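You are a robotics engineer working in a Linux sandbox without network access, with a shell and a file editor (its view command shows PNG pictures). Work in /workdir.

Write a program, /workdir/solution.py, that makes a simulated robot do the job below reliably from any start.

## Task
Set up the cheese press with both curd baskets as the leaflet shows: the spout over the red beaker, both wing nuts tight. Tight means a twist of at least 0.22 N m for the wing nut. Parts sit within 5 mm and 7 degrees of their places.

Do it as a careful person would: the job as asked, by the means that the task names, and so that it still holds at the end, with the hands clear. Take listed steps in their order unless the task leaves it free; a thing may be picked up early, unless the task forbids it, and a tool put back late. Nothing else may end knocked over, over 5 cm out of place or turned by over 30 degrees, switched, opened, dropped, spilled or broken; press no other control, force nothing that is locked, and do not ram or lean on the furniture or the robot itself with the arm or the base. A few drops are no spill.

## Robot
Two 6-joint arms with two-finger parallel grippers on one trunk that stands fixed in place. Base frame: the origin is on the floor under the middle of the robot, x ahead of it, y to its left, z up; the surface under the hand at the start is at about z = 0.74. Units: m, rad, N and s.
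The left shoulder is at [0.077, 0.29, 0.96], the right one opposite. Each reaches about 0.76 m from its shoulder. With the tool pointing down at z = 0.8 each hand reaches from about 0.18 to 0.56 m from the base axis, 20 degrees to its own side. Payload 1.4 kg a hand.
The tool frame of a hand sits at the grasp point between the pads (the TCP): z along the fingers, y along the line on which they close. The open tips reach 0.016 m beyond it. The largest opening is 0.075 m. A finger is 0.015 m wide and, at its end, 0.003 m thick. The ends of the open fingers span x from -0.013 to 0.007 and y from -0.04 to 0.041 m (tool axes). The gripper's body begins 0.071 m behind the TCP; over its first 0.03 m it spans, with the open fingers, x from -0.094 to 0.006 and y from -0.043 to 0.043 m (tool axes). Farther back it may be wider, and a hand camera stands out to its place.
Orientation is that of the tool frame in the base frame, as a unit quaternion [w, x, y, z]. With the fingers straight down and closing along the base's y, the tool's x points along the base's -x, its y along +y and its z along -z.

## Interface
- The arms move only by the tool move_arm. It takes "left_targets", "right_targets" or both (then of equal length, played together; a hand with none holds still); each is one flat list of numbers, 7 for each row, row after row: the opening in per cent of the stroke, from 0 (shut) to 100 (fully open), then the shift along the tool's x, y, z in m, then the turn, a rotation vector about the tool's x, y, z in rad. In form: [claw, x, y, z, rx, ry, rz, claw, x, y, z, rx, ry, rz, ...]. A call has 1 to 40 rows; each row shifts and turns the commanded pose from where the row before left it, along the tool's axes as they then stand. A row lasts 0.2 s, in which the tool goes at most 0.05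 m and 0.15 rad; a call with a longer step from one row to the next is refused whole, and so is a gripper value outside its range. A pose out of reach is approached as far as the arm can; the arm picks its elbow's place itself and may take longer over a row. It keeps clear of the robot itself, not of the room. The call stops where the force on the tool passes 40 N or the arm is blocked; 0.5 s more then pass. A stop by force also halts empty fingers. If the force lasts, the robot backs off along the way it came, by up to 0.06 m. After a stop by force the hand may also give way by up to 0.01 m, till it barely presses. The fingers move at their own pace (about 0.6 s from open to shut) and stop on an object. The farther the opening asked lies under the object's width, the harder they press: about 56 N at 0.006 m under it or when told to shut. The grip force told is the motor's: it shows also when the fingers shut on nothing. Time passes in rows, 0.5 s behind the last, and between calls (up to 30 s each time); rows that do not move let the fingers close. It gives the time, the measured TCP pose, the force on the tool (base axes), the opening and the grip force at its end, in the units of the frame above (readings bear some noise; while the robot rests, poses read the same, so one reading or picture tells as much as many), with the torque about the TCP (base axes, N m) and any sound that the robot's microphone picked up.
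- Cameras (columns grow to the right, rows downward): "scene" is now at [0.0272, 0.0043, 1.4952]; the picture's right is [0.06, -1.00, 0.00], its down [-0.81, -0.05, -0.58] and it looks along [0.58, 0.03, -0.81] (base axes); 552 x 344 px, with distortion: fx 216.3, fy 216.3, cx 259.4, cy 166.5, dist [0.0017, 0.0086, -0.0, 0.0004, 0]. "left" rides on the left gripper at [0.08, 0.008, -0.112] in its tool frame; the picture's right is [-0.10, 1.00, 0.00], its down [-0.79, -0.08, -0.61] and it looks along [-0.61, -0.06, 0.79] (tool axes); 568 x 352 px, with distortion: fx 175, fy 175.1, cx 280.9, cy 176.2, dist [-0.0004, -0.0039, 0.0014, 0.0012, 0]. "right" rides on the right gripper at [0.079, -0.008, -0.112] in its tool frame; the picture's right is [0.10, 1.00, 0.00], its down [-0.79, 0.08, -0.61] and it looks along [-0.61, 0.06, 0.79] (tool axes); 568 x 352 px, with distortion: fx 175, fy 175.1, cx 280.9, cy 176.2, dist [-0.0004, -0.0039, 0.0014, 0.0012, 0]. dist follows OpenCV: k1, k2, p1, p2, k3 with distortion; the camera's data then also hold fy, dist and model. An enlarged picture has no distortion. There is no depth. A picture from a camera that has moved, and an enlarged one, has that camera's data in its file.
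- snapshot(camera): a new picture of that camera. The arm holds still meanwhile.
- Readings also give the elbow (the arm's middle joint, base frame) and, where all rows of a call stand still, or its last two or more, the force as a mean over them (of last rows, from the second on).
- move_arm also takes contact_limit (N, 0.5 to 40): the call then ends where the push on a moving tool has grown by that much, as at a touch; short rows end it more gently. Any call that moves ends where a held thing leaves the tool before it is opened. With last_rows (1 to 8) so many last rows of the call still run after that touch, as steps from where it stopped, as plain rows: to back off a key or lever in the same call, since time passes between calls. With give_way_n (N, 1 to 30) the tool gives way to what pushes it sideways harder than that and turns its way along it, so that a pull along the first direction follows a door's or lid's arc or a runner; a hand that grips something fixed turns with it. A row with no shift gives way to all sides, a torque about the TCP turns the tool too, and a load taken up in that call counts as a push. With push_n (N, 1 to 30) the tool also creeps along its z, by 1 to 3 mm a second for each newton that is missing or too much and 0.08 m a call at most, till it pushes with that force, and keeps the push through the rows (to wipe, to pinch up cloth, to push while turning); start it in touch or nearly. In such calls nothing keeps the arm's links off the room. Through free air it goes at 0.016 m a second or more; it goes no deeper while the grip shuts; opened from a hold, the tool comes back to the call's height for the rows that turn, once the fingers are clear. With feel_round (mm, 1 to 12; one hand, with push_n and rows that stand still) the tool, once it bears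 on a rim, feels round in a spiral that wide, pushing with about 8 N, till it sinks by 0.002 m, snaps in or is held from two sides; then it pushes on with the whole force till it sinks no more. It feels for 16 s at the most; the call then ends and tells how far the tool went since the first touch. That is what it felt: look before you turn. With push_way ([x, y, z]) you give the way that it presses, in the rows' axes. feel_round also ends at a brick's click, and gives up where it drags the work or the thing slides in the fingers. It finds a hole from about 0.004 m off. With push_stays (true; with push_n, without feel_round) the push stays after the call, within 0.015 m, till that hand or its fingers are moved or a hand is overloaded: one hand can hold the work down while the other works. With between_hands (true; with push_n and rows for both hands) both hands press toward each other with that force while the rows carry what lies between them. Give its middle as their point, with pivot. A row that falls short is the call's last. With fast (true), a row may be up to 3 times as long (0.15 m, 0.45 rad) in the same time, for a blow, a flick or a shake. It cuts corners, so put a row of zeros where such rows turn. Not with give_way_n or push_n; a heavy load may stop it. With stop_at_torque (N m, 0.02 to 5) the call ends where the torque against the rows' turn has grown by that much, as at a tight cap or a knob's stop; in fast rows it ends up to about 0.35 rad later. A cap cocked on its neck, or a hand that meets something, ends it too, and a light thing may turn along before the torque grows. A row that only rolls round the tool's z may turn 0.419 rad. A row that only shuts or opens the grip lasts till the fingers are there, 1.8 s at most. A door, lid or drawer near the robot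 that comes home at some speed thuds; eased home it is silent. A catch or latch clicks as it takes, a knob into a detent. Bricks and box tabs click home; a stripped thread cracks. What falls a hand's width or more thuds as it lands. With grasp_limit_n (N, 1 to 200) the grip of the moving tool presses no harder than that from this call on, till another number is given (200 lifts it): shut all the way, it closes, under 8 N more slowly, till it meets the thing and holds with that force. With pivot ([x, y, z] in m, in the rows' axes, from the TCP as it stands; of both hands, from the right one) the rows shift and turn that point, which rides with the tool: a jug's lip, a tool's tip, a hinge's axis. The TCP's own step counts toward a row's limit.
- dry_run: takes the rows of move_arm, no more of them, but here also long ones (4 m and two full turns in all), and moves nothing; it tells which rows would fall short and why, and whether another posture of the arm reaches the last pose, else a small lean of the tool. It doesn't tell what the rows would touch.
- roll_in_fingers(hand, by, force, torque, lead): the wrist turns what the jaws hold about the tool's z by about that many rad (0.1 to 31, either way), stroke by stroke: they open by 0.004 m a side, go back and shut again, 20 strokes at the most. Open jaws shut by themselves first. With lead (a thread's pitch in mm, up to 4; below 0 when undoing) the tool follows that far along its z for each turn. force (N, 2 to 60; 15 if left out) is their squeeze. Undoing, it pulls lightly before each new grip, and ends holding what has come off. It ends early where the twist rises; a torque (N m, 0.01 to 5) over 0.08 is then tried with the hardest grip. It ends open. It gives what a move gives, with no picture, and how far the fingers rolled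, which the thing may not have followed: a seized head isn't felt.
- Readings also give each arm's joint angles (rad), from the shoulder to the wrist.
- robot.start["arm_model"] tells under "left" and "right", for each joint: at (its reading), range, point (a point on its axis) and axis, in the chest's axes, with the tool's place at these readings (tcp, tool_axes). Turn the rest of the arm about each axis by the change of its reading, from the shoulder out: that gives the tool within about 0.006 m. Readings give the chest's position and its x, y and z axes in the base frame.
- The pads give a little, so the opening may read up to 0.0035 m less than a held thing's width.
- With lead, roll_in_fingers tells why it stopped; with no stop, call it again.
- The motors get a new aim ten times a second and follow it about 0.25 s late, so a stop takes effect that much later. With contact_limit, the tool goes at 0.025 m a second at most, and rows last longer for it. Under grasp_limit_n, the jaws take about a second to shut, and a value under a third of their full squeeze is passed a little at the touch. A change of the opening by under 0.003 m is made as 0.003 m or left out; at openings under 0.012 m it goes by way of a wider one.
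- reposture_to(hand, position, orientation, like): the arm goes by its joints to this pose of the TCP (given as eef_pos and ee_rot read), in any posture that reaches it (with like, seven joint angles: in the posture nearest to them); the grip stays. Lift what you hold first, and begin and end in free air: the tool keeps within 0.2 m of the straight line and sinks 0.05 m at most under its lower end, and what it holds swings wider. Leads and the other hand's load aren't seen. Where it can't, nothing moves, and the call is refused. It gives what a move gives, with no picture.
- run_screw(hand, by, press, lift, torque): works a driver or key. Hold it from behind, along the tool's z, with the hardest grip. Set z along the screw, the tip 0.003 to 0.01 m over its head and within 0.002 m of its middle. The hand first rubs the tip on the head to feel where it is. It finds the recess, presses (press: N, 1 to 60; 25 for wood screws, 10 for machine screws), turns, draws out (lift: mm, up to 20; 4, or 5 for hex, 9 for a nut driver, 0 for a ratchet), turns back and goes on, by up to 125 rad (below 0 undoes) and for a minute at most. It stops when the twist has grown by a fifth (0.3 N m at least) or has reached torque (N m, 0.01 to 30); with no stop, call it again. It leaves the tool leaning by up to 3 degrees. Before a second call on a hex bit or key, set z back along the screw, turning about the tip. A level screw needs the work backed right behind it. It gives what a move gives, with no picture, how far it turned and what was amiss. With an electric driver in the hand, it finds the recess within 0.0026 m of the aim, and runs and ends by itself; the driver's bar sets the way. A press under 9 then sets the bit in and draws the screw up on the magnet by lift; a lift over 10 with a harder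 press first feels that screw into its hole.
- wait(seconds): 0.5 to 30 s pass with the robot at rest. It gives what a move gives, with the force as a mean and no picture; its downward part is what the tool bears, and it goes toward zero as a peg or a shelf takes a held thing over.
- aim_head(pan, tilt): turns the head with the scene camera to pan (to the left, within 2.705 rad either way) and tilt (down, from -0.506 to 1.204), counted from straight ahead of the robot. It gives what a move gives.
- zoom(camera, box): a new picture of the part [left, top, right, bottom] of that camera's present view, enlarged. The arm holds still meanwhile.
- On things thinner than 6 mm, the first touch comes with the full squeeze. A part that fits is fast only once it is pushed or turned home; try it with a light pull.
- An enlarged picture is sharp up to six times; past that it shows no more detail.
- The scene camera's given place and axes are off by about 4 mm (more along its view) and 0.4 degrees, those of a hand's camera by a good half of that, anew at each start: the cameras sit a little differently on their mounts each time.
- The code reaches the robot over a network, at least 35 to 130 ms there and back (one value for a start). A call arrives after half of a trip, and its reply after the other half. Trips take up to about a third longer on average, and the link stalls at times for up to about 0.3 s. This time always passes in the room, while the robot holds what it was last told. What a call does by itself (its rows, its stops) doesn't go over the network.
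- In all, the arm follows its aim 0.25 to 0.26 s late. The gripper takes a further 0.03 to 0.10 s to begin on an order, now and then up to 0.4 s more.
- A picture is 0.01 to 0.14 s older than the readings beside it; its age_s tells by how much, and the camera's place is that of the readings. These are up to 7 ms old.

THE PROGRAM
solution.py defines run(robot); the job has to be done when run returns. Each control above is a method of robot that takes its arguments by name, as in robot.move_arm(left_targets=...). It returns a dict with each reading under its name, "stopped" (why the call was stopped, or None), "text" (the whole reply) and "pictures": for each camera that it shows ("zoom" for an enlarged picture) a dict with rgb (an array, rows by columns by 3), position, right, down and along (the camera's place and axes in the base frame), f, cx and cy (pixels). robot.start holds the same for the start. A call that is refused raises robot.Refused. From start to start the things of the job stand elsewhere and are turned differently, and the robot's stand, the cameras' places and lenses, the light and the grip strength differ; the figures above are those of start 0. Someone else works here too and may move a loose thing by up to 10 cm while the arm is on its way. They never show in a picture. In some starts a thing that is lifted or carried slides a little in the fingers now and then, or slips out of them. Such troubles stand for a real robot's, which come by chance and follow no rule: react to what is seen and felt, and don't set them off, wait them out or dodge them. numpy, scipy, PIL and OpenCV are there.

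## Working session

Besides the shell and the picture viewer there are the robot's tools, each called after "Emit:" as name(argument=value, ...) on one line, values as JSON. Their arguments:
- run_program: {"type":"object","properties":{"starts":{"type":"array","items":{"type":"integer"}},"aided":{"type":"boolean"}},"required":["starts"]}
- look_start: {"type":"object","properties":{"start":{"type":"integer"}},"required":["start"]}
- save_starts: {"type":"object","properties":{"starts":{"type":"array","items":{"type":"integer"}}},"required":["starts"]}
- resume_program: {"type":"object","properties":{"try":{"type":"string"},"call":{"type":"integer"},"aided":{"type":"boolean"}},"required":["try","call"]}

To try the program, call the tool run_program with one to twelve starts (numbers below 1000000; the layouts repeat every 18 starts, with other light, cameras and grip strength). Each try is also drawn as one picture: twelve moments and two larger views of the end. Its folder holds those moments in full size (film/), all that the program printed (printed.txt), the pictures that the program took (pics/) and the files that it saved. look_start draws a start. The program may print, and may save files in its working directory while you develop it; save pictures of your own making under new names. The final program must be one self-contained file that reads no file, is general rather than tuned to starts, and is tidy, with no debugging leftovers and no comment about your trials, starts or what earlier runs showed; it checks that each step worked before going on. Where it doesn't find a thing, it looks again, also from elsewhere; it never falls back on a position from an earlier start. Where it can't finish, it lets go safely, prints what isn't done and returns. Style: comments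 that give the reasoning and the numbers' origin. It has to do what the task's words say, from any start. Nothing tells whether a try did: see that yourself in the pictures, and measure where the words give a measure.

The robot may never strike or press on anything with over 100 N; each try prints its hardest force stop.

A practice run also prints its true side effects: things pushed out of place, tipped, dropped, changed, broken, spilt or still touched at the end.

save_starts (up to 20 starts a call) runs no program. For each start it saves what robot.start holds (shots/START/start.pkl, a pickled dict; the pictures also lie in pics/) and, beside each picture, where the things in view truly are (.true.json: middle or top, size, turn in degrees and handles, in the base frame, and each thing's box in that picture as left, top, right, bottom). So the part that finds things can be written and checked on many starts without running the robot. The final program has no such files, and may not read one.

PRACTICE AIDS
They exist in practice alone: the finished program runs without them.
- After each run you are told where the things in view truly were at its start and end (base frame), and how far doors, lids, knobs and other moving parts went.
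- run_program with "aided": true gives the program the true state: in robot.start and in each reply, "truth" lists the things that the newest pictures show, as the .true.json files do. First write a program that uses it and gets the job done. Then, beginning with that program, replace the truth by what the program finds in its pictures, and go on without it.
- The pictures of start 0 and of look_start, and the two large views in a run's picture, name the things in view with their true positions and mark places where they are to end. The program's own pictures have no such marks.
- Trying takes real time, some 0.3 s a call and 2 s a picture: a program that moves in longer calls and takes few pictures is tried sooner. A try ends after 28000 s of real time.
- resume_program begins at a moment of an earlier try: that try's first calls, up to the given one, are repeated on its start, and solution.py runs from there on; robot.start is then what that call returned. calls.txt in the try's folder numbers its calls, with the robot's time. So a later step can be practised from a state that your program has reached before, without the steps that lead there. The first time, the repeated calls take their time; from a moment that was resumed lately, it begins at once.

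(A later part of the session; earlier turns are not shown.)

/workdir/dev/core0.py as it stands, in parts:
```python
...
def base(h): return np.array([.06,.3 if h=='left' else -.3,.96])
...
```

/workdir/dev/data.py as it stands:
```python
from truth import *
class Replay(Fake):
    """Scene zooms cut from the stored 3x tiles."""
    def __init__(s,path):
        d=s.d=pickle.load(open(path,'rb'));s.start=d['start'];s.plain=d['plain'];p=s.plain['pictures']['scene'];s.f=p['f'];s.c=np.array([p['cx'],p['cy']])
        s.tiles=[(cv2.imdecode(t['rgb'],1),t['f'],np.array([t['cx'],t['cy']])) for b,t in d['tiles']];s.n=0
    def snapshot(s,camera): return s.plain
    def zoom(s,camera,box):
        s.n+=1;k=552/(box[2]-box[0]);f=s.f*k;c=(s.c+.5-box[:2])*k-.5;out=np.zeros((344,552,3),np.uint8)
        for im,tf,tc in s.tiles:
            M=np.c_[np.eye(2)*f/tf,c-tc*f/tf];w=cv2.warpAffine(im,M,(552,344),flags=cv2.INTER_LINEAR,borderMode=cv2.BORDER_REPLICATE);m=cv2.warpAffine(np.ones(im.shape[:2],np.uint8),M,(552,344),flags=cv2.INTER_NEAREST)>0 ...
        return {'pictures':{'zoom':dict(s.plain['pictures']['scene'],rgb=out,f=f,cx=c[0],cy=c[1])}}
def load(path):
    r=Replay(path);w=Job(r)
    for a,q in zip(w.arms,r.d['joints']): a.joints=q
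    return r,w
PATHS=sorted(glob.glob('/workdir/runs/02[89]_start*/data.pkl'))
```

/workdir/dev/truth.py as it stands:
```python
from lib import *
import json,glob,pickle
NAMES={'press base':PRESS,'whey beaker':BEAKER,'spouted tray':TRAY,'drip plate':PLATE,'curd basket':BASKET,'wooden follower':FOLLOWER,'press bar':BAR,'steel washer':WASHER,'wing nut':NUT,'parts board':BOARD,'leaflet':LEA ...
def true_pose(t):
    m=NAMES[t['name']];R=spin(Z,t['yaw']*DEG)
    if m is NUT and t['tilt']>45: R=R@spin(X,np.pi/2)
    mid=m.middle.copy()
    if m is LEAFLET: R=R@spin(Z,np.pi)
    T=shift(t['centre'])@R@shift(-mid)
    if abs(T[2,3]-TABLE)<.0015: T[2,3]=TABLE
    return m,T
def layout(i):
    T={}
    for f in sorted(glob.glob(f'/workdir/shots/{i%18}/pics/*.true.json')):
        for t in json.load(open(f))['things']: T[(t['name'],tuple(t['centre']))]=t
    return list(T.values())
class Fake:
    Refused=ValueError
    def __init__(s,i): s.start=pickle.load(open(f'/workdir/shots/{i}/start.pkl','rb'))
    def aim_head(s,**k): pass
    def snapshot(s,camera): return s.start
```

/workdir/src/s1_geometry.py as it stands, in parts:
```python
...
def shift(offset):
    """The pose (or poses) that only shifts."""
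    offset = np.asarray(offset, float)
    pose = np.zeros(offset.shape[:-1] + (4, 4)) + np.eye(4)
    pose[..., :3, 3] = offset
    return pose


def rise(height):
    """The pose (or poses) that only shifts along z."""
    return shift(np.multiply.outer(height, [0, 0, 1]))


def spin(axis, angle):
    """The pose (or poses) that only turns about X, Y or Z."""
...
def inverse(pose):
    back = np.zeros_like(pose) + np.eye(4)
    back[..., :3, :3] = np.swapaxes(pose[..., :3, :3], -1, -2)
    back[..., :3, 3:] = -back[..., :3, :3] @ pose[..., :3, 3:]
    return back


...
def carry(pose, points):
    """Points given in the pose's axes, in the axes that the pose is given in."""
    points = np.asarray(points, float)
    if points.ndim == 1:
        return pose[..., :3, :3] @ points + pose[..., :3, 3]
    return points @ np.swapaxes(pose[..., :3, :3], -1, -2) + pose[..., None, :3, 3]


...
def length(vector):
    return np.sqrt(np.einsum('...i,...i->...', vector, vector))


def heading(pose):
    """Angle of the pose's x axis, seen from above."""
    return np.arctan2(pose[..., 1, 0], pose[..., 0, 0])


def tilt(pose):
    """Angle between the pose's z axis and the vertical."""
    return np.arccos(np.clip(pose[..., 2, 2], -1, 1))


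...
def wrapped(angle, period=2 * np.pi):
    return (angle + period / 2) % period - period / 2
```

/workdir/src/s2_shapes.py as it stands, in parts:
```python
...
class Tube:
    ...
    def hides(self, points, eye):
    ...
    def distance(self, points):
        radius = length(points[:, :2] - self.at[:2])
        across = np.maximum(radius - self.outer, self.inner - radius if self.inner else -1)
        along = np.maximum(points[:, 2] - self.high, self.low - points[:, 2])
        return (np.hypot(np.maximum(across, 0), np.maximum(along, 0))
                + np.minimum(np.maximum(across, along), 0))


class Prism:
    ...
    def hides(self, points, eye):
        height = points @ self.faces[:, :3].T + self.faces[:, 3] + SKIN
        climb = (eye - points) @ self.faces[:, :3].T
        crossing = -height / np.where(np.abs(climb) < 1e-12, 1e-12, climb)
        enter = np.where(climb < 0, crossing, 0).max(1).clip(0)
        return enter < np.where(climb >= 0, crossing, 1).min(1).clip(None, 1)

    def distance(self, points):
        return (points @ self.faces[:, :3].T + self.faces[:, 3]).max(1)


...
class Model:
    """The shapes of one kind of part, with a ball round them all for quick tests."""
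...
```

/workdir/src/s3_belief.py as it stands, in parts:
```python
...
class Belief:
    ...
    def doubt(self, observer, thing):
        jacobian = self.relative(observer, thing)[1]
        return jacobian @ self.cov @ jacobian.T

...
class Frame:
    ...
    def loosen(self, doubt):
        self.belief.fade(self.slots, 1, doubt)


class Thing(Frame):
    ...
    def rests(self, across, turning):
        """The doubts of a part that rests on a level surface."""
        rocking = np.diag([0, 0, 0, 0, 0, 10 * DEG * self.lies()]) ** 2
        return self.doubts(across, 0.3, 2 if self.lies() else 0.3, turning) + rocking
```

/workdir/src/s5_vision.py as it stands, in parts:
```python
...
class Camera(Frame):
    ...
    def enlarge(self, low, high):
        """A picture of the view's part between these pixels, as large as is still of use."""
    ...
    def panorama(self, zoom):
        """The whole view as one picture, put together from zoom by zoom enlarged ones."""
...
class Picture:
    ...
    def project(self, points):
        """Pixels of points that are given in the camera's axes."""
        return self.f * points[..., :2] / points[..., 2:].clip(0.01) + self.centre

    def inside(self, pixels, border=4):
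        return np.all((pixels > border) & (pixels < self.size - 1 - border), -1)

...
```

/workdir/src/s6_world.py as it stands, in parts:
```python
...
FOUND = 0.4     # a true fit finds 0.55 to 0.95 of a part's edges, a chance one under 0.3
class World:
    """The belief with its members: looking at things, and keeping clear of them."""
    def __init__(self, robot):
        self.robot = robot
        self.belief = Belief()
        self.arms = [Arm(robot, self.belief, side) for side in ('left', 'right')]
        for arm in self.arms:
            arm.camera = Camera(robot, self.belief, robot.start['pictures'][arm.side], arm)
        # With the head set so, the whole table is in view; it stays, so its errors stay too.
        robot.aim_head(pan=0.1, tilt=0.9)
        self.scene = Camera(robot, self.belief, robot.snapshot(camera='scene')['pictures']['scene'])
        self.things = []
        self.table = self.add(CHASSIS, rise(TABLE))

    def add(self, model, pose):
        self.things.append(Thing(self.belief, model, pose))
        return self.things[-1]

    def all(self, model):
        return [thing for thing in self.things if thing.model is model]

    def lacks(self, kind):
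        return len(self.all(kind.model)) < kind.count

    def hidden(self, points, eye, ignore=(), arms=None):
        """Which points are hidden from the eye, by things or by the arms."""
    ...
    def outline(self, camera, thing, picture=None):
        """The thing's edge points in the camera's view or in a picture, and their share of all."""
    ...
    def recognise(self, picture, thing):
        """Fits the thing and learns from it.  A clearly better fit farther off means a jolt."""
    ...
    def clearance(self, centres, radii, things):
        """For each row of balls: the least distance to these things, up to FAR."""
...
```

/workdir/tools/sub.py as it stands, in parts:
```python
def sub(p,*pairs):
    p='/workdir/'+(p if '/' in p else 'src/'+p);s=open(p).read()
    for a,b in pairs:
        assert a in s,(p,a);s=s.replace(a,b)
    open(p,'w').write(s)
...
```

View /workdir/view/d1920.jpg

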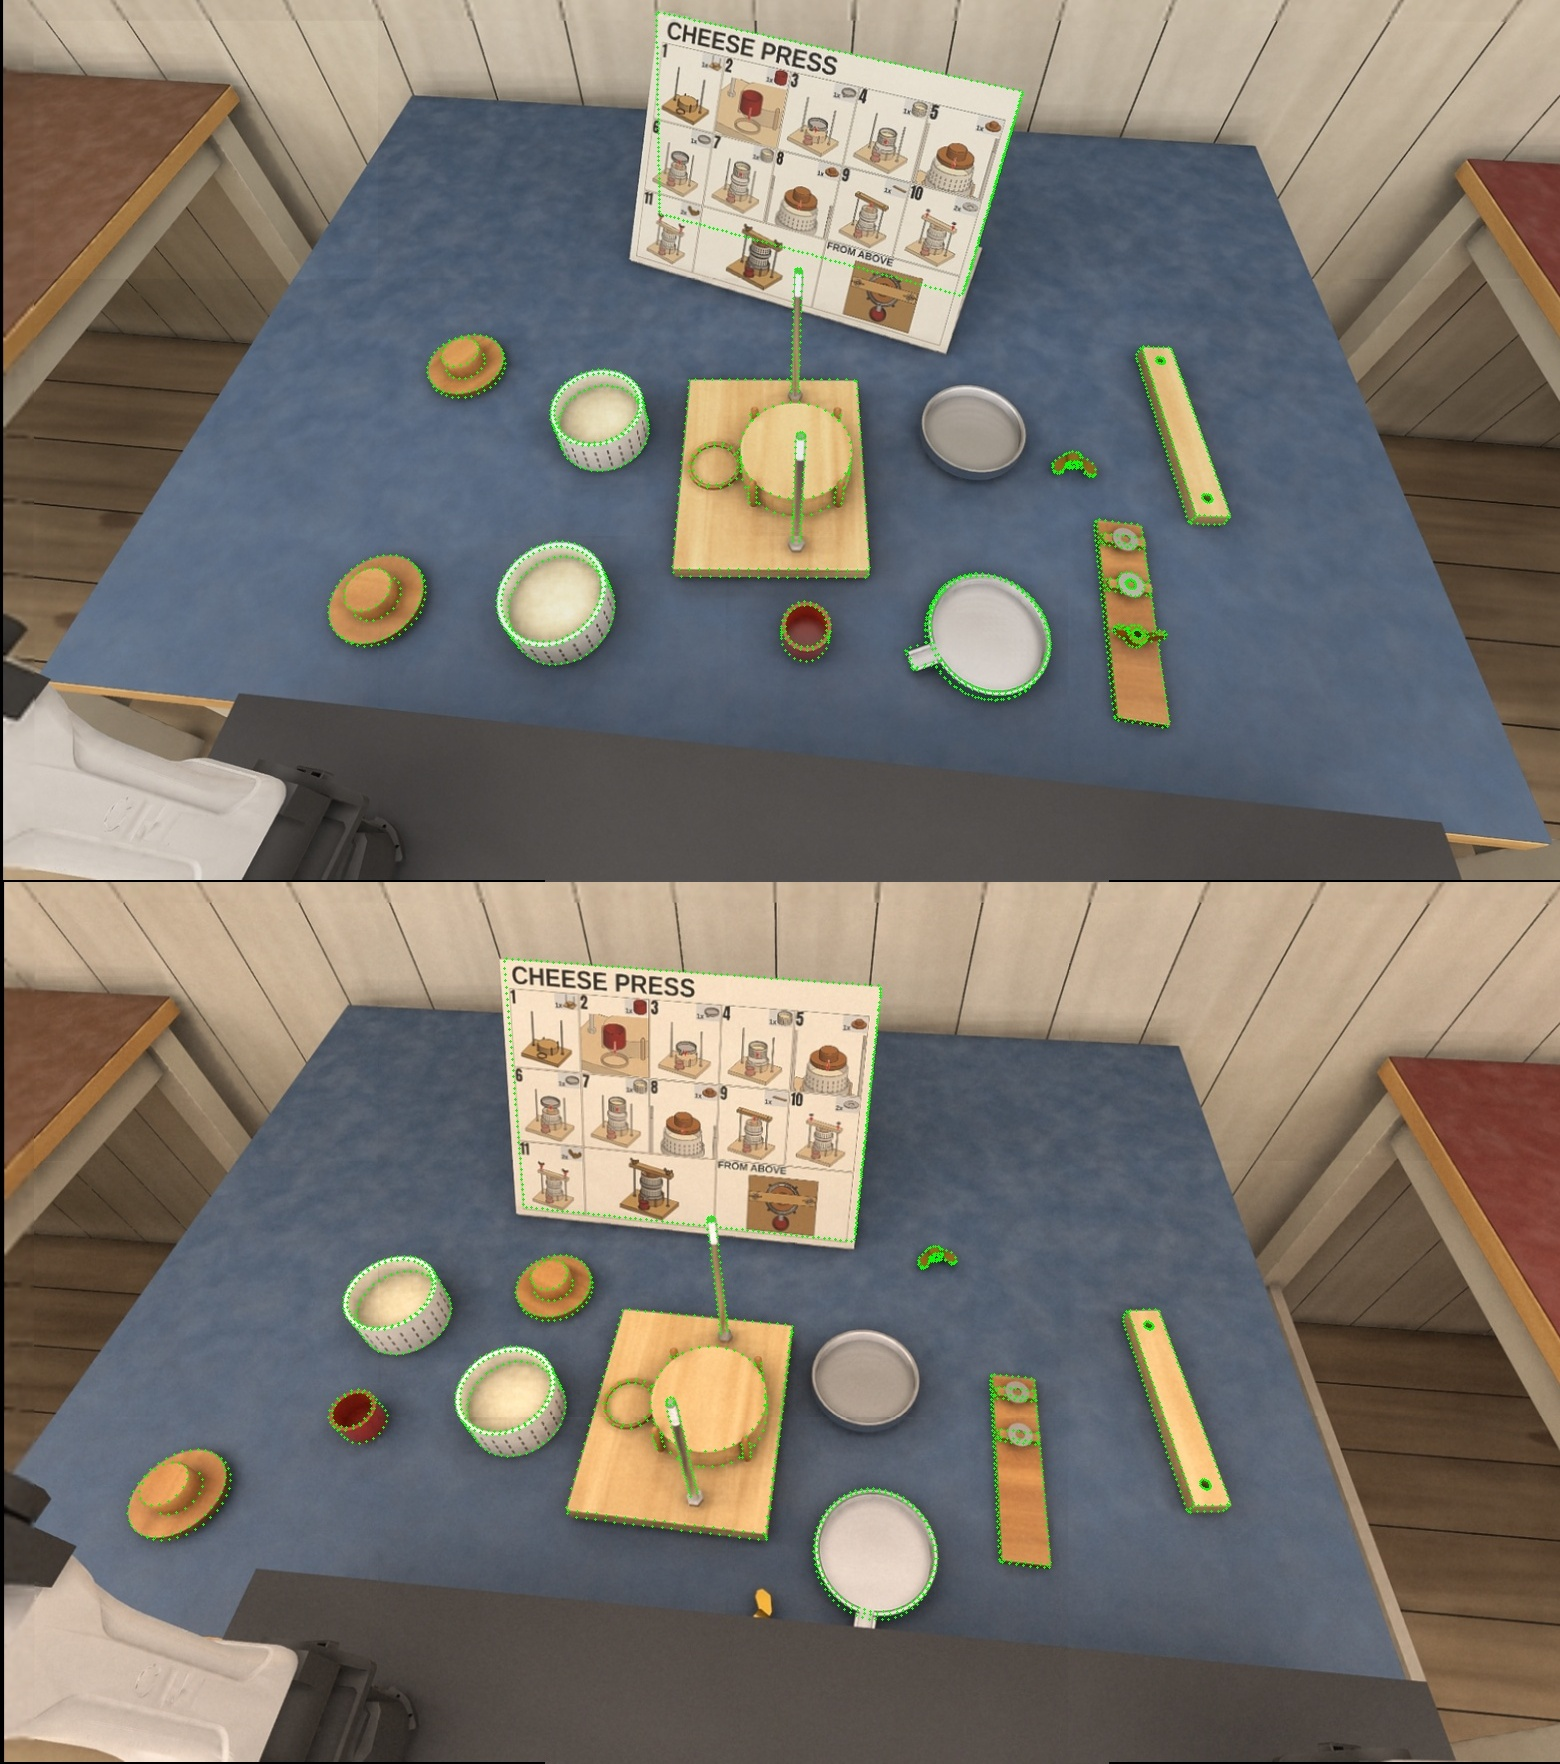

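View /workdir/view/d2331.jpg

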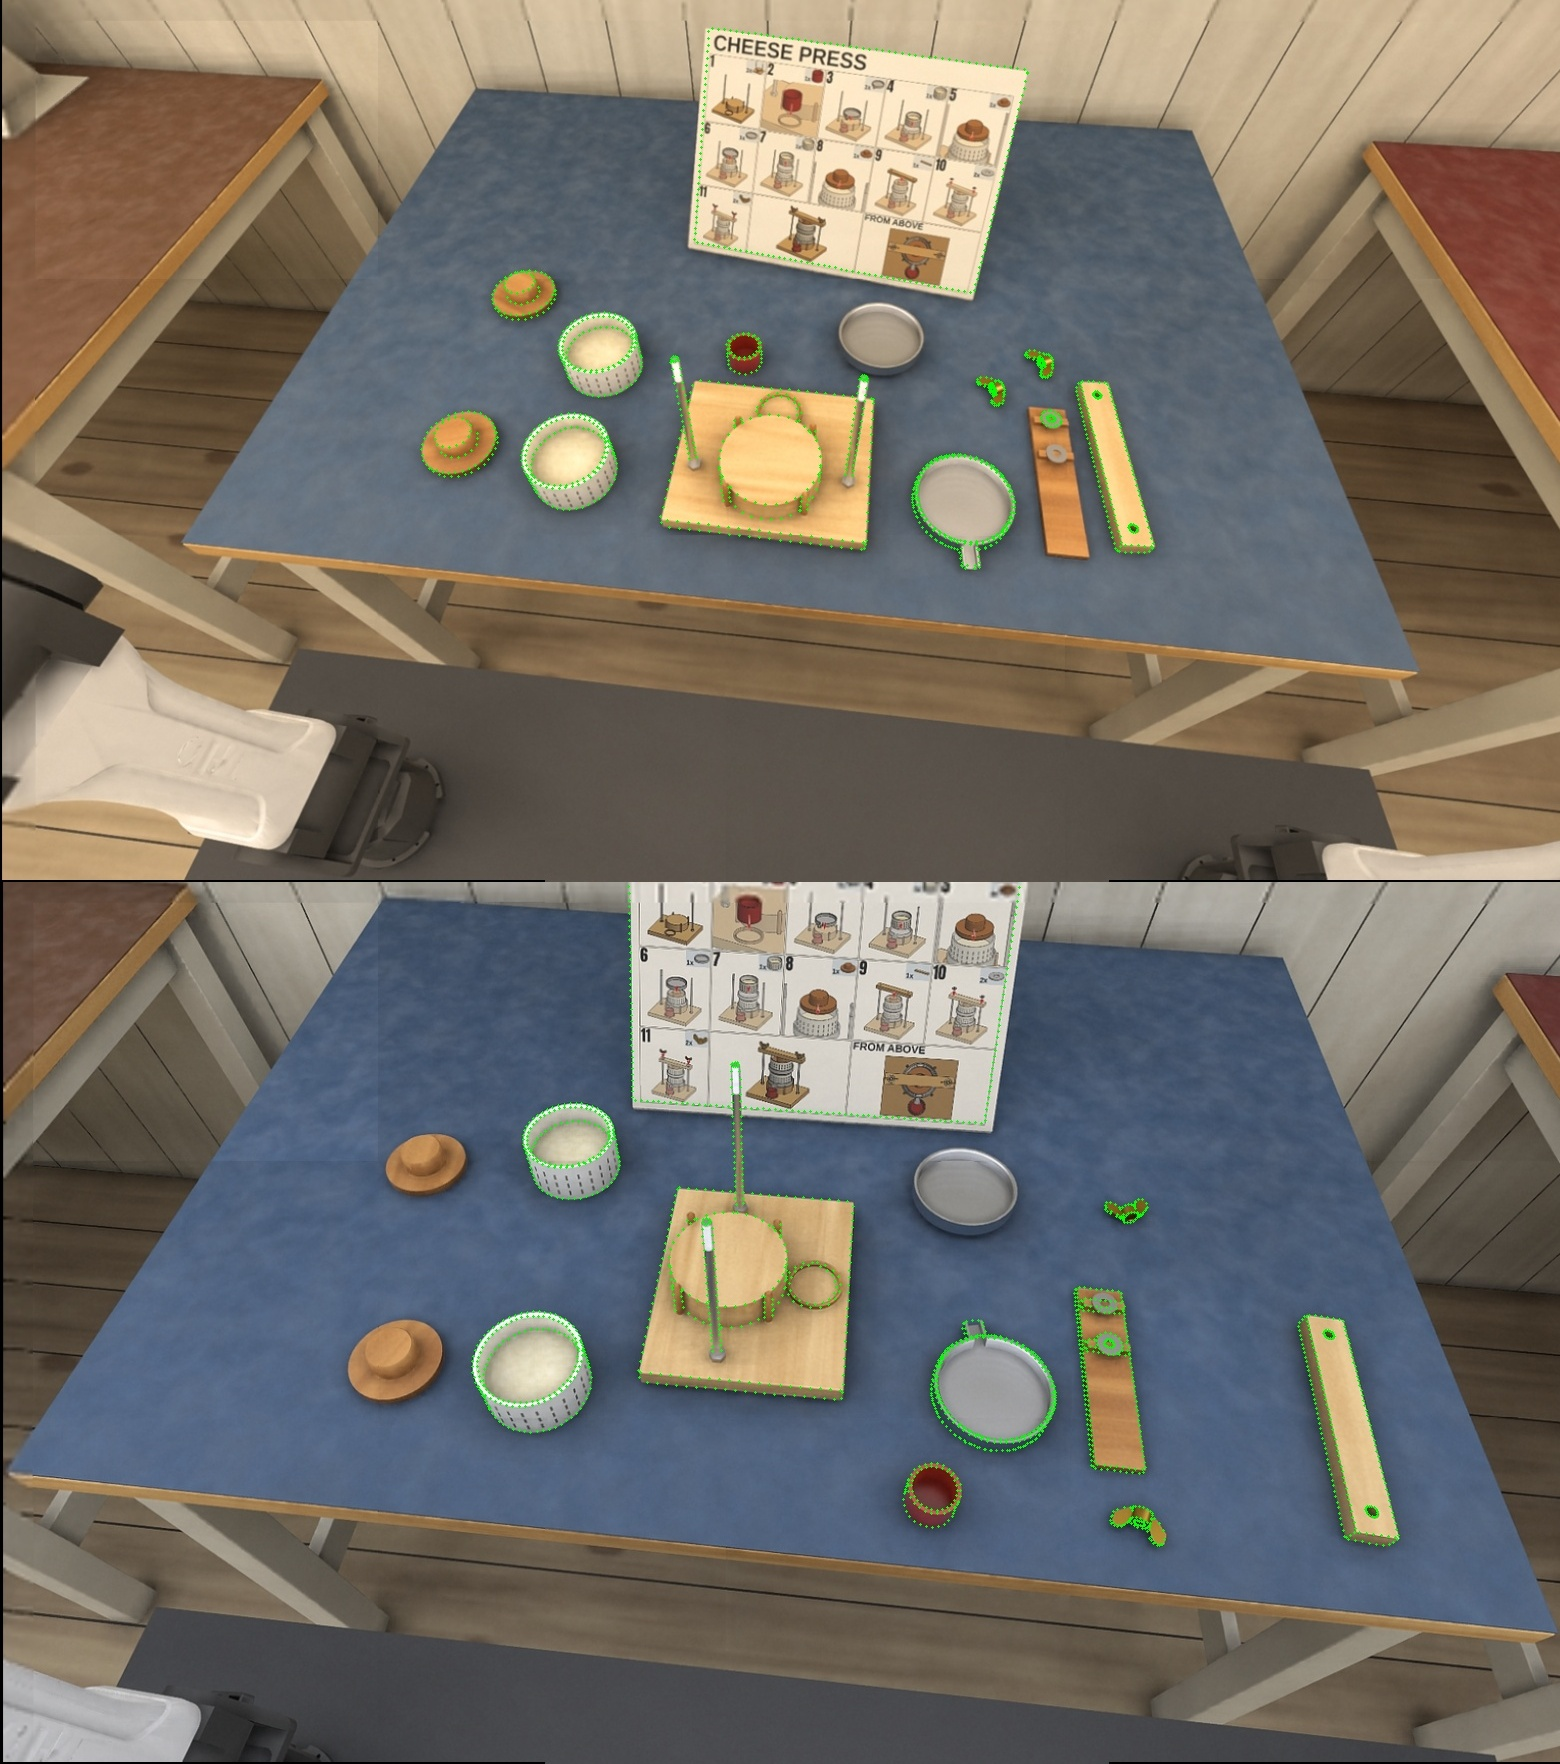

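```bash
cd /workdir; cat tools/sub.py; cat > src/s6x_search.py <<'E'
# ---------------------------------------------------------------------------- search
# A part is first guessed by its tint, then proved by its edges in an enlarged picture.

# Each tint is log(red / green) and log(green / blue), less the blue table's, which takes out the
# light's colour.  The parts are of two woods.
BLUE, PALE, WOOD, BRASS, RED, UNSEEN = range(6)
TINTS = [(BLUE, (0, 0)), (PALE, (0.22, 0.3)), (WOOD, (0.36, 0.56)), (WOOD, (0.53, 0.73)),
         (BRASS, (0.43, 1.1)), (RED, (0.8, 0.2))]


class Kind:
    """What to search for: so many of a model, of this tint, alike after a turn by period.

    It counts as found with proof of its edges matched, if that much of it is in_view that its
    turn is beyond doubt.  marks are further points that have to show the tint.  rests are the
    ways that it may rest, and levels (mm) the heights that it may rest at.
    """

    def __init__(self, model, count, tint, period, proof=0.5, in_view=0.6, marks=(), rests=(0,),
                 levels=(0,)):
        self.model, self.count, self.tint = model, count, tint
        self.proof, self.in_view, self.marks = proof, in_view, np.array([*model.inside, *marks])
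        turns = spin(Z, np.arange(0, max(period, 1), 15) * DEG)
        poses = np.concatenate([turns @ spin(X, rest * DEG) for rest in rests])
        foot = carry(poses, model.inside.mean(0)) * [1, 1, 0]
        foot[:, 2] = carry(poses, model.hull)[..., 2].min(1) * (tilt(poses) > 1)
        self.poses, self.levels = shift(-foot) @ poses, TABLE + np.multiply(levels, MM)
        self.spacing = np.clip(length(model.inside[:, :2]).max() / 10, 2 * MM, 10 * MM)
        around = model.middle + RANDOM.uniform(-1.6, 1.6, (4000, 3)) * model.radius
        self.around = around[abs(model.distance(around) - 3 * self.spacing) < 1.5 * self.spacing]


# In the order of search: a part that could pass for another comes after it, as does a part that
# may lie on another.  The edges of a follower's knob are faint; the board is much like the bar.
SMALL = (0, 8, 16, PLINTH)      # the table, the parts board, its rails, and the press's base
KINDS = {kind.model: kind for kind in (
    Kind(PRESS, 1, WOOD, 360), Kind(LEAFLET, 1, PALE, 360), Kind(BASKET, 2, PALE, 0),
    Kind(TRAY, 1, PALE, 360, in_view=0.95, marks=Model('spout', TRAY.shapes[-1:]).inside),
    Kind(PLATE, 1, PALE, 0), Kind(BAR, 1, WOOD, 180, proof=0.65),
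    Kind(FOLLOWER, 2, WOOD, 0, proof=FOUND), Kind(BOARD, 1, WOOD, 360), Kind(BEAKER, 1, RED, 0),
    Kind(WASHER, 2, PALE, 0, levels=SMALL),
    Kind(NUT, 2, BRASS, 360, proof=0.45, in_view=0.8, rests=(0, 90), levels=SMALL))}


class Search:
    """Searches one camera's whole view."""

    def __init__(self, world, camera, zoom):
        self.world, self.camera = world, camera
        self.picture = camera.panorama(zoom)
        self.pose = camera.pose()
        self.eye = self.pose[:3, 3]
        logs = np.log(self.picture.smooth + 2)
        tints = logs[..., :2] - logs[..., 1:]
        bluish = tints[::4, ::4].reshape(-1, 2)
        tints -= np.median([(-0.15, -0.17), *bluish[bluish.sum(1) < -0.1]], 0)
        nearest = np.argmin([length(tints - np.float32(tint)) for _, tint in TINTS], 0)
        self.tints = np.array([name for name, _ in TINTS], np.uint8)[nearest]
        blue = cv2.erode(np.uint8(self.tints == BLUE), np.ones((9, 9)))
        self.table = np.zeros_like(blue)
        if blue.any():
            cv2.fillConvexPoly(self.table, cv2.convexHull(cv2.findNonZero(blue)), 1)
        self.grid = self.behind(np.stack(np.meshgrid(*[np.arange(2, size, 5)
                                                       for size in self.picture.size]), -1), TABLE)
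        self.tints[self.mask(lambda points: world.hidden(points, self.eye, world.things))] = UNSEEN
        for thing in world.things:
            self.strike_out(thing)

    def behind(self, pixels, level):
        """The points at this level that lie behind the pixels, 1.6 m off at most."""
        rays = np.insert((pixels - self.picture.centre) / self.picture.f, 2, 1, -1)
        rays = rays @ self.pose[:3, :3].T / length(rays)[..., None]
        drop = level - self.eye[2]
        return self.eye + rays * drop / np.minimum(rays[..., 2:], drop / 1.6)

    def mask(self, hides):
        """The pixels where the table is hidden, with a small margin."""
        coarse = cv2.dilate(np.uint8([hides(row) for row in np.array_split(self.grid.reshape(
            -1, 3), len(self.grid))]), np.ones((3, 3)))
        return cv2.resize(coarse, self.tints.shape[::-1], interpolation=cv2.INTER_NEAREST) > 0

    def strike_out(self, thing):
        """A known thing tells nothing more, but small parts may still lie on a wooden base."""
        back = inverse(thing.pose())
        mask = self.mask(lambda points: thing.model.hides(carry(back, points), carry(back, self.eye)))
        if thing.model in (PRESS, BOARD):
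            self.tints[mask & (self.tints == WOOD)] = BLUE
        else:
            self.tints[mask] = UNSEEN

    def tints_at(self, points):
        pixels = self.picture.project(carry(inverse(self.pose), points))
        at = np.rint(pixels).astype(int).clip(0, self.picture.size - 1)
        return np.where(self.picture.inside(pixels, 0), self.tints[at[..., 1], at[..., 0]], UNSEEN)

    def merits(self, kind, pose, places):
        """Up to 1 where the part, shifted there, shows its tint with the table's all round it."""
        inner = self.tints_at(places[:, None] + carry(pose, kind.marks))
        merits = (inner == kind.tint).mean(1) + 0.4 * (inner == UNSEEN).mean(1)
        fair = (merits > 0.4) & (inner == kind.tint).any(1)
        if fair.any():
            eye = carry(inverse(pose), self.eye - places[fair].mean(0))
            around = kind.around[~kind.model.hides(kind.around, eye)
                                 & ~kind.model.hides(kind.around, 2 * kind.model.middle - eye)]
            outer = self.tints_at(places[fair, None] + carry(pose, around[:80]))
            merits[fair] -= 0.5 * (outer == kind.tint).mean(1) + 0.1 * (outer != BLUE).mean(1)
        return merits * fair

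    def guesses(self, kind):
        """Poses on a grid near the tint, and their merits."""
        near = cv2.dilate(np.uint8(self.tints == kind.tint), np.ones((9, 9))) & self.table
        poses, merits = [np.zeros((0, 4, 4))], [[]]
        for level in kind.levels:
            cells = np.rint(self.behind(np.argwhere(near)[:, ::-1], level) / kind.spacing)
            cells = np.unique(cells[:, 0] + 1j * cells[:, 1]) * kind.spacing
            places = np.stack([cells.real, cells.imag, np.full(len(cells), level)], 1)
            if level > TABLE:   # there has to be a top face to rest on
                under, over = (self.world.clearance(places[:, None] + [0, 0, z], 0, self.world.things)
                               for z in (-2 * MM, 2 * MM))
                places = places[(under < 0) & (over > 0)]
            for pose in kind.poses if len(places) else ():
                merit = self.merits(kind, pose, places)
                poses.append(shift(places[merit > 0.3]) @ pose)
                merits.append(merit[merit > 0.3])
        return np.concatenate(poses), np.concatenate(merits)

    def leads(self, kind):
        """For each likely place, best first: its best poses, one for each turn."""
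        poses, merits = self.guesses(kind)
        order = np.argsort(-merits)[:20000]
        poses, merits = poses[order], merits[order]
        middles = carry(poses, kind.model.inside.mean(0))
        free = self.world.clearance(carry(poses, kind.model.inside[:12]), 0, self.world.things) > -MM
        poses, merits, middles = poses[free], merits[free], middles[free]
        leads, least = [], 0.7 * merits.max(initial=0)
        while len(poses) and merits[0] > least and len(leads) < 4:
            apart = length(middles - middles[0]) / kind.spacing
            # Along a line of sight, a part rests on the first top face that there is.
            feet = carry(poses, kind.model.hull)[..., 2].min(1)
            rival = (apart < 8) & (merits > merits[0] - 0.15)
            near = poses[(apart < 8) & (feet > feet[rival].max() - 4 * MM)]
            firsts = np.unique(near[:, :3, :3].round(2) + 0, axis=0, return_index=True)[1]
            leads.append(near[np.sort(firsts)[:10]])
            poses, merits, middles = (part[apart > 12] for part in (poses, merits, middles))
        return leads

    def find(self, thing):
        """Puts a missing thing into the world if it is found; else returns where it might be."""
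        world, kind, trials = self.world, KINDS[thing.model], []
        leads = self.leads(kind)
        for poses in leads:
            pixels = self.camera.pixels(carry(poses[0], kind.model.hull * 1.3))
            picture = self.camera.enlarge(pixels.min(0) - 4, pixels.max(0) + 4)
            for pose in poses:
                thing.put(None, pose, np.zeros((6, 6)))
                fit = world.fit(picture, thing, thing.rests(kind.spacing / MM + 1, 9))
                if fit:
                    thing.local = self.camera.pose() @ fit.pose
                    merit = self.merits(kind, thing.local, np.zeros((1, 3)))[0]
                    proved = (fit.score > kind.proof and merit > 0.55
                              and world.outline(self.camera, thing)[1] > kind.in_view)
                    trials.append((fit.score + merit, proved, thing.local, picture))
        self.trials = trials
        _, proved, pose, picture = max(trials, key=lambda trial: trial[0], default=[False] * 4)
        if not proved:
            return [poses[0, :3, 3] for poses in leads]
        thing.put(None, pose, np.zeros((6, 6)))
        thing.loosen(thing.rests(10, 10))
        world.missing.remove(thing)
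        world.things.append(thing)
        world.recognise(picture, thing)
        self.strike_out(thing)
        return []


E
python - <<'E'
import sys;sys.path.insert(0,'/workdir/tools')
from sub import *
sub('/workdir/src/s6_world.py',("""        self.table = self.add(CHASSIS, rise(TABLE))
""","""        self.table = self.add(CHASSIS, rise(TABLE))
        self.missing = [Thing(self.belief, model, np.eye(4))
                        for model, kind in KINDS.items() for _ in range(kind.count)]
"""),("""    def lacks(self, kind):
        return len(self.all(kind.model)) < kind.count

""",""))
E
cat > dev/t17.py <<'E'
from data import *
import time,sys
_m=Search.merits;_f=World.fit
for p in PATHS:
    if sys.argv[1:] and p[-11:-9] not in sys.argv[1:]: continue
    r,w=load(p);t0=time.time();s=Search(w,w.scene,3);out=['init%.0f'%(time.time()-t0)]
    for th in list(w.missing):
        m=th.model;t1=time.time();left=s.find(th);T=[true_pose(t)[1] for t in r.d['truth'] if NAMES[t['name']] is m];err=''
        def wrong(P):
            if not T: return ''
            g=min([gap(x,P) for x in T],key=lambda g:length(g[:3]));a=0 if m.round else wrapped(length(g[3:]),np.pi if m in(BAR,NUT) else 2*np.pi)
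            return f'E{length(g[:3])*1e3:.0f}/{a/DEG:.0f}' if length(g[:3])>(.03 if m is LEAFLET else .013) or abs(a)>.12 else ''
        good=[t for t in s.trials if not wrong(t[2])];bad=[t for t in s.trials if wrong(t[2])]
        def f(ts):
            if not ts: return '-'
            t=max(ts,key=lambda t:t[0]);return f'{t[0]*100:.0f}'+'p'*bool(t[1])
        out.append(m.name[:4]+':'+f(good)+'/'+f(bad)+('!MISS%d'%len(left) if th in w.missing else wrong(th.pose()))+(f'({time.time()-t1:.0f}s)' if time.time()-t1>4 else ''))
    print(p[-11:-9],' '.join(out),'%.0fs'%(time.time()-t0),r.n,flush=True)
    im=s.picture.rgb.copy()
    for th in w.things[1:]:
        for u in s.picture.project(carry(inverse(w.scene.pose())@th.pose(),w.outline(w.scene,th,s.picture)[0][0])): cv2.circle(im,tuple(u.astype(int)),1,(0,255,0),-1)
    cv2.imwrite(f'/tmp/det{p[-11:-9]}.jpg',im[...,::-1]);cv2.imwrite(f'/tmp/tint{p[-11:-9]}.png',np.array([(160,60,0),(230,230,230),(60,140,220),(0,255,255),(0,0,255),(60,60,60)],np.uint8)[s.tints]//(2-s.table[...,None]))
E
cat > tools/both.sh <<'E'
#!/bin/bash
# both.sh script "args A" "args B"
cd /workdir; export OMP_NUM_THREADS=1 OPENBLAS_NUM_THREADS=1
timeout 570 python $1 $2 > /tmp/a.txt 2>&1 &
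timeout 570 python $1 $3 > /tmp/b.txt 2>&1
wait; cat /tmp/a.txt /tmp/b.txt
E
chmod +x tools/both.sh; tools/both.sh dev/t17.py "18 19 20 23 26" "28 31 32 35"
```

```text
def sub(p,*pairs):
    p='/workdir/'+(p if '/' in p else 'src/'+p);s=open(p).read()
    for a,b in pairs:
        assert a in s,(p,a);s=s.replace(a,b)
    open(p,'w').write(s)
def cut(p,start,end,new):
    p='/workdir/'+(p if '/' in p else 'src/'+p);s=open(p).read();a=s.index(start);b=s.index(end,a) if end else len(s)
    open(p,'w').write(s[:a]+new+s[b:])
Traceback (most recent call last):
  File "/workdir/dev/t17.py", line 7, in <module>
    for th in list(w.missing):
                   ^^^^^^^^^
AttributeError: 'Job' object has no attribute 'missing'
Traceback (most recent call last):
  File "/workdir/dev/t17.py", line 7, in <module>
    for th in list(w.missing):
                   ^^^^^^^^^
AttributeError: 'Job' object has no attribute 'missing'Traceback (most recent call last):
  File "<stdin>", line 3, in <module>
  File "/workdir/tools/sub.py", line 2, in sub
    p='/workdir/'+(p if '/' in p else 'src/'+p);s=open(p).read()
                                                  ~~~~^^^
FileNotFoundError: [Errno 2] No such file or directory: '/workdir//workdir/src/s6_world.py'
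```

```bash
cd /workdir; python - <<'E'
import sys;sys.path.insert(0,'/workdir/tools')
from sub import *
sub('s6_world.py',("""        self.table = self.add(CHASSIS, rise(TABLE))
""","""        self.table = self.add(CHASSIS, rise(TABLE))
        self.missing = [Thing(self.belief, model, np.eye(4))
                        for model, kind in KINDS.items() for _ in range(kind.count)]
"""),("""    def lacks(self, kind):
        return len(self.all(kind.model)) < kind.count

""",""))
E
tools/both.sh dev/t17.py "18 19 20 23 26" "28 31 32 35"
```

```text
18 init1 pres:176p/132p leaf:127p/- bask:182p/126 bask:178p/126 tray:171p/128 drip:170p/- bar:189p/155p foll:171p/88 foll:164p/86 part:135p/- beak:101/10!MISS2 wash:171p/- wash:161p/- wing:132p/109p wing:126p/110p 13s 40
19 init1 pres:172p/129p leaf:144p/- bask:183p/118 bask:182p/117 tray:171p/118 drip:172p/- bar:189p/162p foll:172p/88 foll:171p/89 part:155p/- beak:177p/- wash:161p/87 wash:145p/99 wing:150p/97 wing:150p/102 13s 43
20 init1 pres:173p/132p leaf:143p/- bask:184p/128 bask:182p/129 tray:155/130!MISS4(7s) drip:168p/176pE168/0 bar:194p/173p foll:172p/97 foll:171p/92 part:144p/- beak:180p/71 wash:172p/87 wash:164p/86 wing:150p/104p wing:91/102!MISS1 30s 59
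23 init1 pres:181p/133 leaf:138p/- bask:174p/115 bask:165p/116 tray:162p/115(6s) drip:142p/83 bar:182p/116 foll:162p/160p foll:-/160pE13/0 part:155p/- beak:171p/75 wash:171p/82 wash:-/71!MISS4 wing:143p/125p wing:142p/107 28s 60
26 init1 pres:174p/131p leaf:141p/- bask:187p/114 bask:177p/113 tray:165p/118 drip:-/170pE13/0 bar:-/185pE16/-1 foll:174p/- foll:165p/89 part:146p/- beak:180p/- wash:181p/- wash:180p/- wing:165p/120 wing:155p/110 12s 38
28 init1 pres:173p/128p leaf:122/-!MISS4 bask:187p/127 bask:187p/128 tray:137/137pE316/160(9s) drip:-/158pE307/0 bar:172p/153 foll:176p/93 foll:170p/93 part:157p/- beak:177p/52 wash:177p/74 wash:173p/96 wing:158p/131 wing:-/76!MISS1 32s 59
31 init1 pres:173p/125p leaf:138p/- bask:180p/169p bask:-/163pE14/0 tray:163p/119 drip:159p/- bar:192p/169p foll:-/155pE13/0 foll:-/146pE17/0 part:158p/- beak:180p/- wash:155p/- wash:145p/- wing:162p/115 wing:143p/109 13s 43
32 init1 pres:171p/129p leaf:146p/- bask:180p/118 bask:167p/120 tray:176p/128p drip:168p/- bar:192p/- foll:158p/97 foll:159p/98 part:150p/- beak:169p/- wash:177p/95 wash:175p/93 wing:148p/128p wing:144p/110 12s 41
35 init1 pres:-/170pE14/1 leaf:135p/- bask:181p/116 bask:178p/117 tray:164p/124p drip:167p/- bar:185p/110 foll:165p/85 foll:163p/95 part:150p/- beak:152p/- wash:162p/- wash:159p/- wing:146p/102 wing:-/74!MISS1 11s 41
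```

```bash
cd /workdir; rm -f view/*; python - <<'E'
import cv2,numpy as np
a=cv2.imread('/tmp/det28.jpg')[0:1032,200:1500];b=cv2.imread('/tmp/tint28.png')[0:1032,200:1500]
c=cv2.resize(cv2.imread('/tmp/det23.jpg')[520:720,950:1200],None,fx=2.6,fy=2.6);d=cv2.resize(cv2.imread('/tmp/tint23.png')[520:720,950:1200],None,fx=2.6,fy=2.6)
cv2.imwrite('view/e.jpg',np.vstack([np.hstack([cv2.resize(a,None,fx=.5,fy=.5),cv2.resize(b,None,fx=.5,fy=.5)]),np.hstack([c,d])]))
E
```

```text
(no output)
```

View /workdir/view/e.jpg

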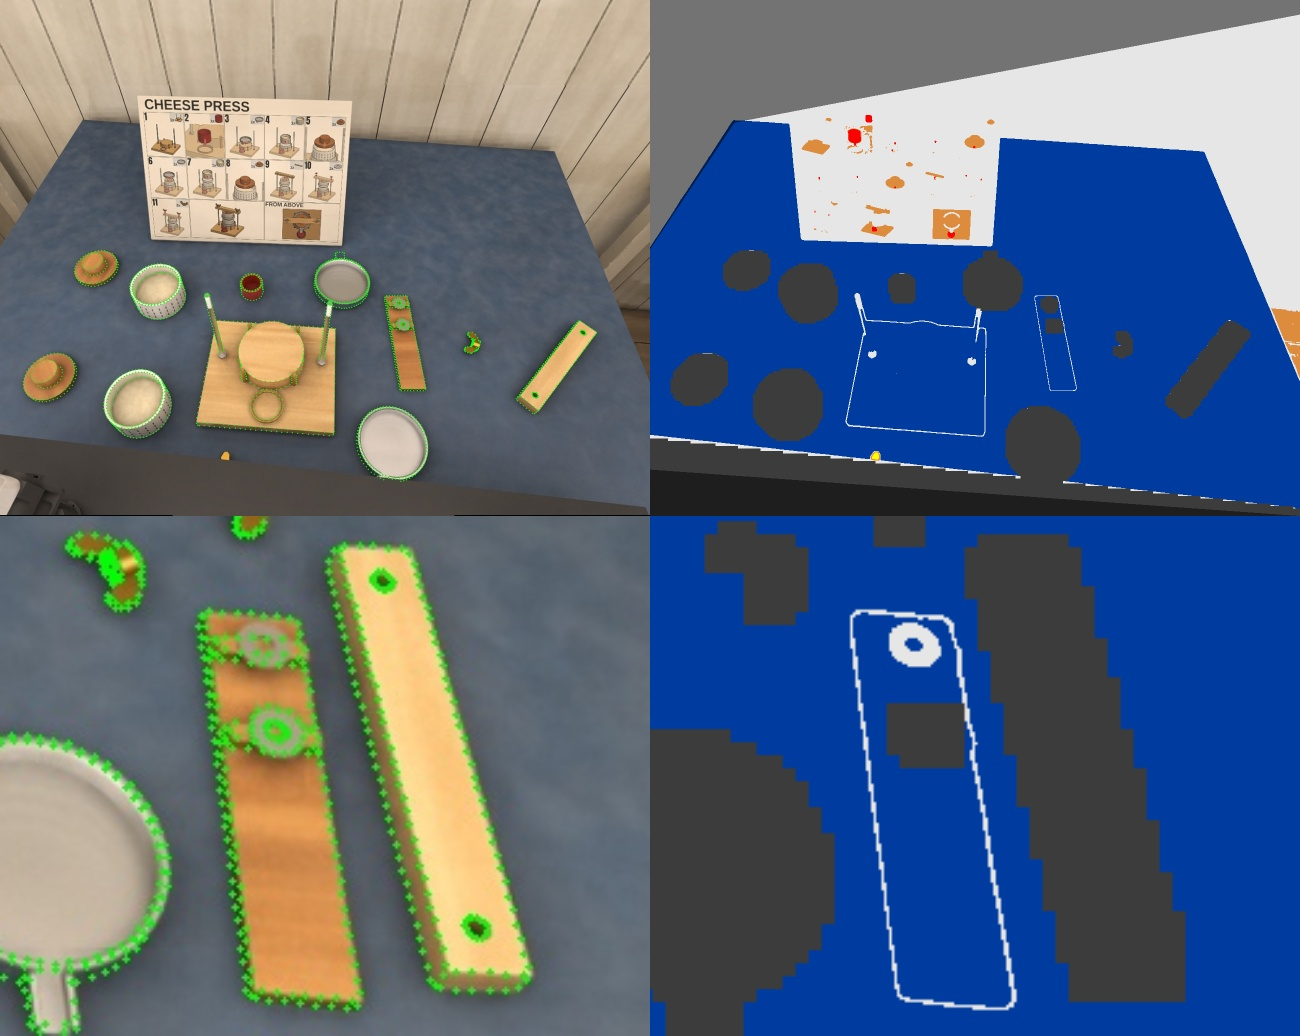

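```bash
cd /workdir; cat > dev/t18.py <<'E'
from data import *
r,w=load([p for p in PATHS if '23' in p[-11:]][0]);s=Search(w,w.scene,3)
for th in list(w.missing):
    if th.model is WASHER and w.all(WASHER): break
    s.find(th)
b=w.all(BOARD)[0];print(b.pose()[:3,3],heading(b.pose())/DEG)
for t in r.d['truth']:
    if t['name'] in('parts board','steel washer','leaflet'): print(t)
k=KINDS[WASHER];P,M=s.guesses(k);o=np.argsort(-M)[:14]
for i in o: print(M[i].round(2),carry(inverse(b.pose()),P[i,:3,3])*1e3,w.clearance(carry(P[i:i+1],WASHER.inside[:12]),0,w.things)*1e3)
for l in s.leads(k): print(carry(inverse(b.pose()),l[:,:3,3])*1e3)
print(carry(inverse(b.pose()),w.all(WASHER)[0].pose()[:3,3])*1e3)
E
python dev/t18.py
```

```text
[ 0.4666 -0.2744  0.7413] -90.2023794638799
{'name': 'steel washer', 'centre': [0.484, -0.269, 0.757], 'size': [0.024, 0.024, 0.002], 'yaw': -90.0, 'tilt': 0, 'foot_top_z': [0.756, 0.758]}
{'name': 'steel washer', 'centre': [0.531, -0.269, 0.757], 'size': [0.024, 0.024, 0.002], 'yaw': -90.0, 'tilt': 0, 'foot_top_z': [0.756, 0.758]}
0.82 [ 7.2996 84.1236 -2.378 ] [0.4727]
0.79 [ 9.2996 84.1306 -2.3806] [0.4753]
0.76 [ 7.3067 82.1237 -2.3516] [0.4464]
0.74 [ 9.2925 86.1304 -2.407 ] [0.5017]
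0.68 [11.2996 84.1376 -2.3832] [0.478]
0.67 [ 5.2996 84.1165 -2.3754] [0.4701]
0.66 [ 5.3067 82.1167 -2.349 ] [0.4438]
0.66 [ 566.0021 -113.8963   -0.4663] [50.]
0.66 [ 9.3067 82.1308 -2.3543] [0.449]
0.65 [ 546.1224 -147.9634    0.0083] [50.]
0.65 [ 565.9951 -111.8964   -0.4927] [50.]
0.65 [ 544.1224 -147.9704    0.0109] [50.]
0.65 [ 566.0092 -115.8961   -0.4399] [50.]
0.64 [ 548.1153 -145.9565   -0.0207] [50.]
[[ 7.2996 84.1236 -2.378 ]]
[[ 566.0021 -113.8963   -0.4663]]
[[ 546.1224 -147.9634    0.0083]]
[[-559.0277  742.0794  -10.3505]]
[ 1.0756 26.5833 14.4068]
```

```bash
cd /workdir; python - <<'E'
import sys;sys.path.insert(0,'/workdir/tools')
from sub import *
sub('s6x_search.py',("for z in (-2 * MM, 2 * MM))","for z in (-4 * MM, 4 * MM))"),
("""        free = self.world.clearance(carry(poses, kind.model.inside[:12]), 0, self.world.things) > -MM
        poses, merits, middles = poses[free], merits[free], middles[free]
""",""),
("""        blue = cv2.erode(np.uint8(self.tints == BLUE), np.ones((9, 9)))
        self.table = np.zeros_like(blue)
        if blue.any():
            cv2.fillConvexPoly(self.table, cv2.convexHull(cv2.findNonZero(blue)), 1)
""","""        blue = cv2.erode(np.uint8(self.tints == BLUE), np.ones((9, 9)))
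        self.table = np.zeros_like(blue)
        if blue.any():
            cv2.fillConvexPoly(self.table, cv2.convexHull(cv2.findNonZero(blue)), 1)
            # The robot's own grey is no brighter than the table; the pale parts are.
            dark = logs.mean(2) < np.median(logs[blue > 0]) + 0.15
            self.tints[dark & (self.tints == PALE)] = UNSEEN
"""),
("""        self.proof, self.in_view, self.marks = proof, in_view, np.array([*model.inside, *marks])
""","""        self.proof, self.in_view = proof, in_view
        self.marks = model.inside if marks is None else marks
        self.points = np.concatenate([model.inside[:50], self.marks[-50:]])
"""),("marks=(), rests","marks=None, rests"),
("carry(pose, kind.marks))","carry(pose, kind.points))"),
("""                    proved = (fit.score > kind.proof and merit > 0.55
""","""                    marked = np.mean(self.tints_at(carry(thing.local, kind.marks)) == kind.tint)
                    proved = (fit.score > kind.proof and merit > 0.4 and marked > 0.5
"""),
("marks are further points that have to show the tint.","marks are the points that have to show the tint."))
E
tools/both.sh dev/t17.py "18 19 20 23 26" "28 31 32 35"; grep -h -A12 leaflet shots/1/pics/000_scene.true.json | head -40
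```

```text
18 init1 pres:177p/134p leaf:126p/- bask:178p/128 bask:178p/128 tray:170p/126 drip:166p/- bar:190p/165p foll:172p/87 foll:167p/87 part:138p/- beak:106/-!MISS1 wash:174p/- wash:167p/- wing:146p/113 wing:144p/101 11s 39
19 init1 pres:173p/131p leaf:142p/- bask:187p/111 bask:183p/111 tray:174p/128 drip:167p/- bar:194p/143 foll:176p/91 foll:171p/92 part:160p/- beak:181p/- wash:188p/- wash:179p/- wing:155p/101 wing:140p/99 12s 41
20 init1 pres:174p/132p leaf:142p/- bask:184p/130 bask:182p/129 tray:153/124!MISS4(5s) drip:161p/173pE167/0 bar:193p/170p foll:170p/97 foll:170p/96 part:148p/- beak:178p/68 wash:168p/85 wash:162p/64 wing:152p/100 wing:94/102pE27/57 27s 59
23 init1 pres:181p/127 leaf:141p/- bask:174p/103 bask:166p/109 tray:161p/133 drip:134p/80 bar:181p/119 foll:163p/160p foll:-/161pE13/0 part:158p/- beak:170p/77 wash:173p/56 wash:155p/63 wing:144p/124 wing:143p/108 26s 62
26 init1 pres:174p/132p leaf:139p/- bask:187p/114 bask:181p/114 tray:162p/120 drip:166p/- bar:-/187pE15/-1 foll:175p/- foll:166p/82 part:148p/- beak:181p/- wash:182p/173 wash:-/173!MISS1 wing:164p/122 wing:154p/114 11s 38
28 init1 pres:173p/130p leaf:120p/- bask:184p/126 bask:184p/125 tray:-/141!MISS4(5s) drip:163p/147p bar:170p/111 foll:176p/93 foll:170p/92 part:158p/- beak:179p/63 wash:169p/48 wash:163p/71 wing:156p/109 wing:-/79!MISS1 28s 57
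31 init1 pres:174p/129p leaf:136p/- bask:181p/171p bask:-/165p tray:-/125!MISS2 drip:148p/157pE235/0 bar:193p/139 foll:158p/150p foll:-/150pE15/0 part:160p/- beak:179p/- wash:171p/- wash:166p/- wing:164p/113 wing:153p/113 12s 44
32 init1 pres:172p/131p leaf:145p/- bask:180p/122 bask:167p/124 tray:175p/137 drip:163p/- bar:193p/123 foll:160p/97 foll:159p/97 part:149p/- beak:167p/- wash:173p/73 wash:169p/91 wing:149p/129p wing:148p/110 12s 42
35 init1 pres:-/170pE14/1 leaf:134p/- bask:178p/115 bask:175p/117 tray:167p/119 drip:164p/- bar:189p/108 foll:171p/85 foll:166p/82 part:159p/- beak:153p/- wash:167p/- wash:-/-!MISS1 wing:155p/101 wing:-/78!MISS1 11s 41
```

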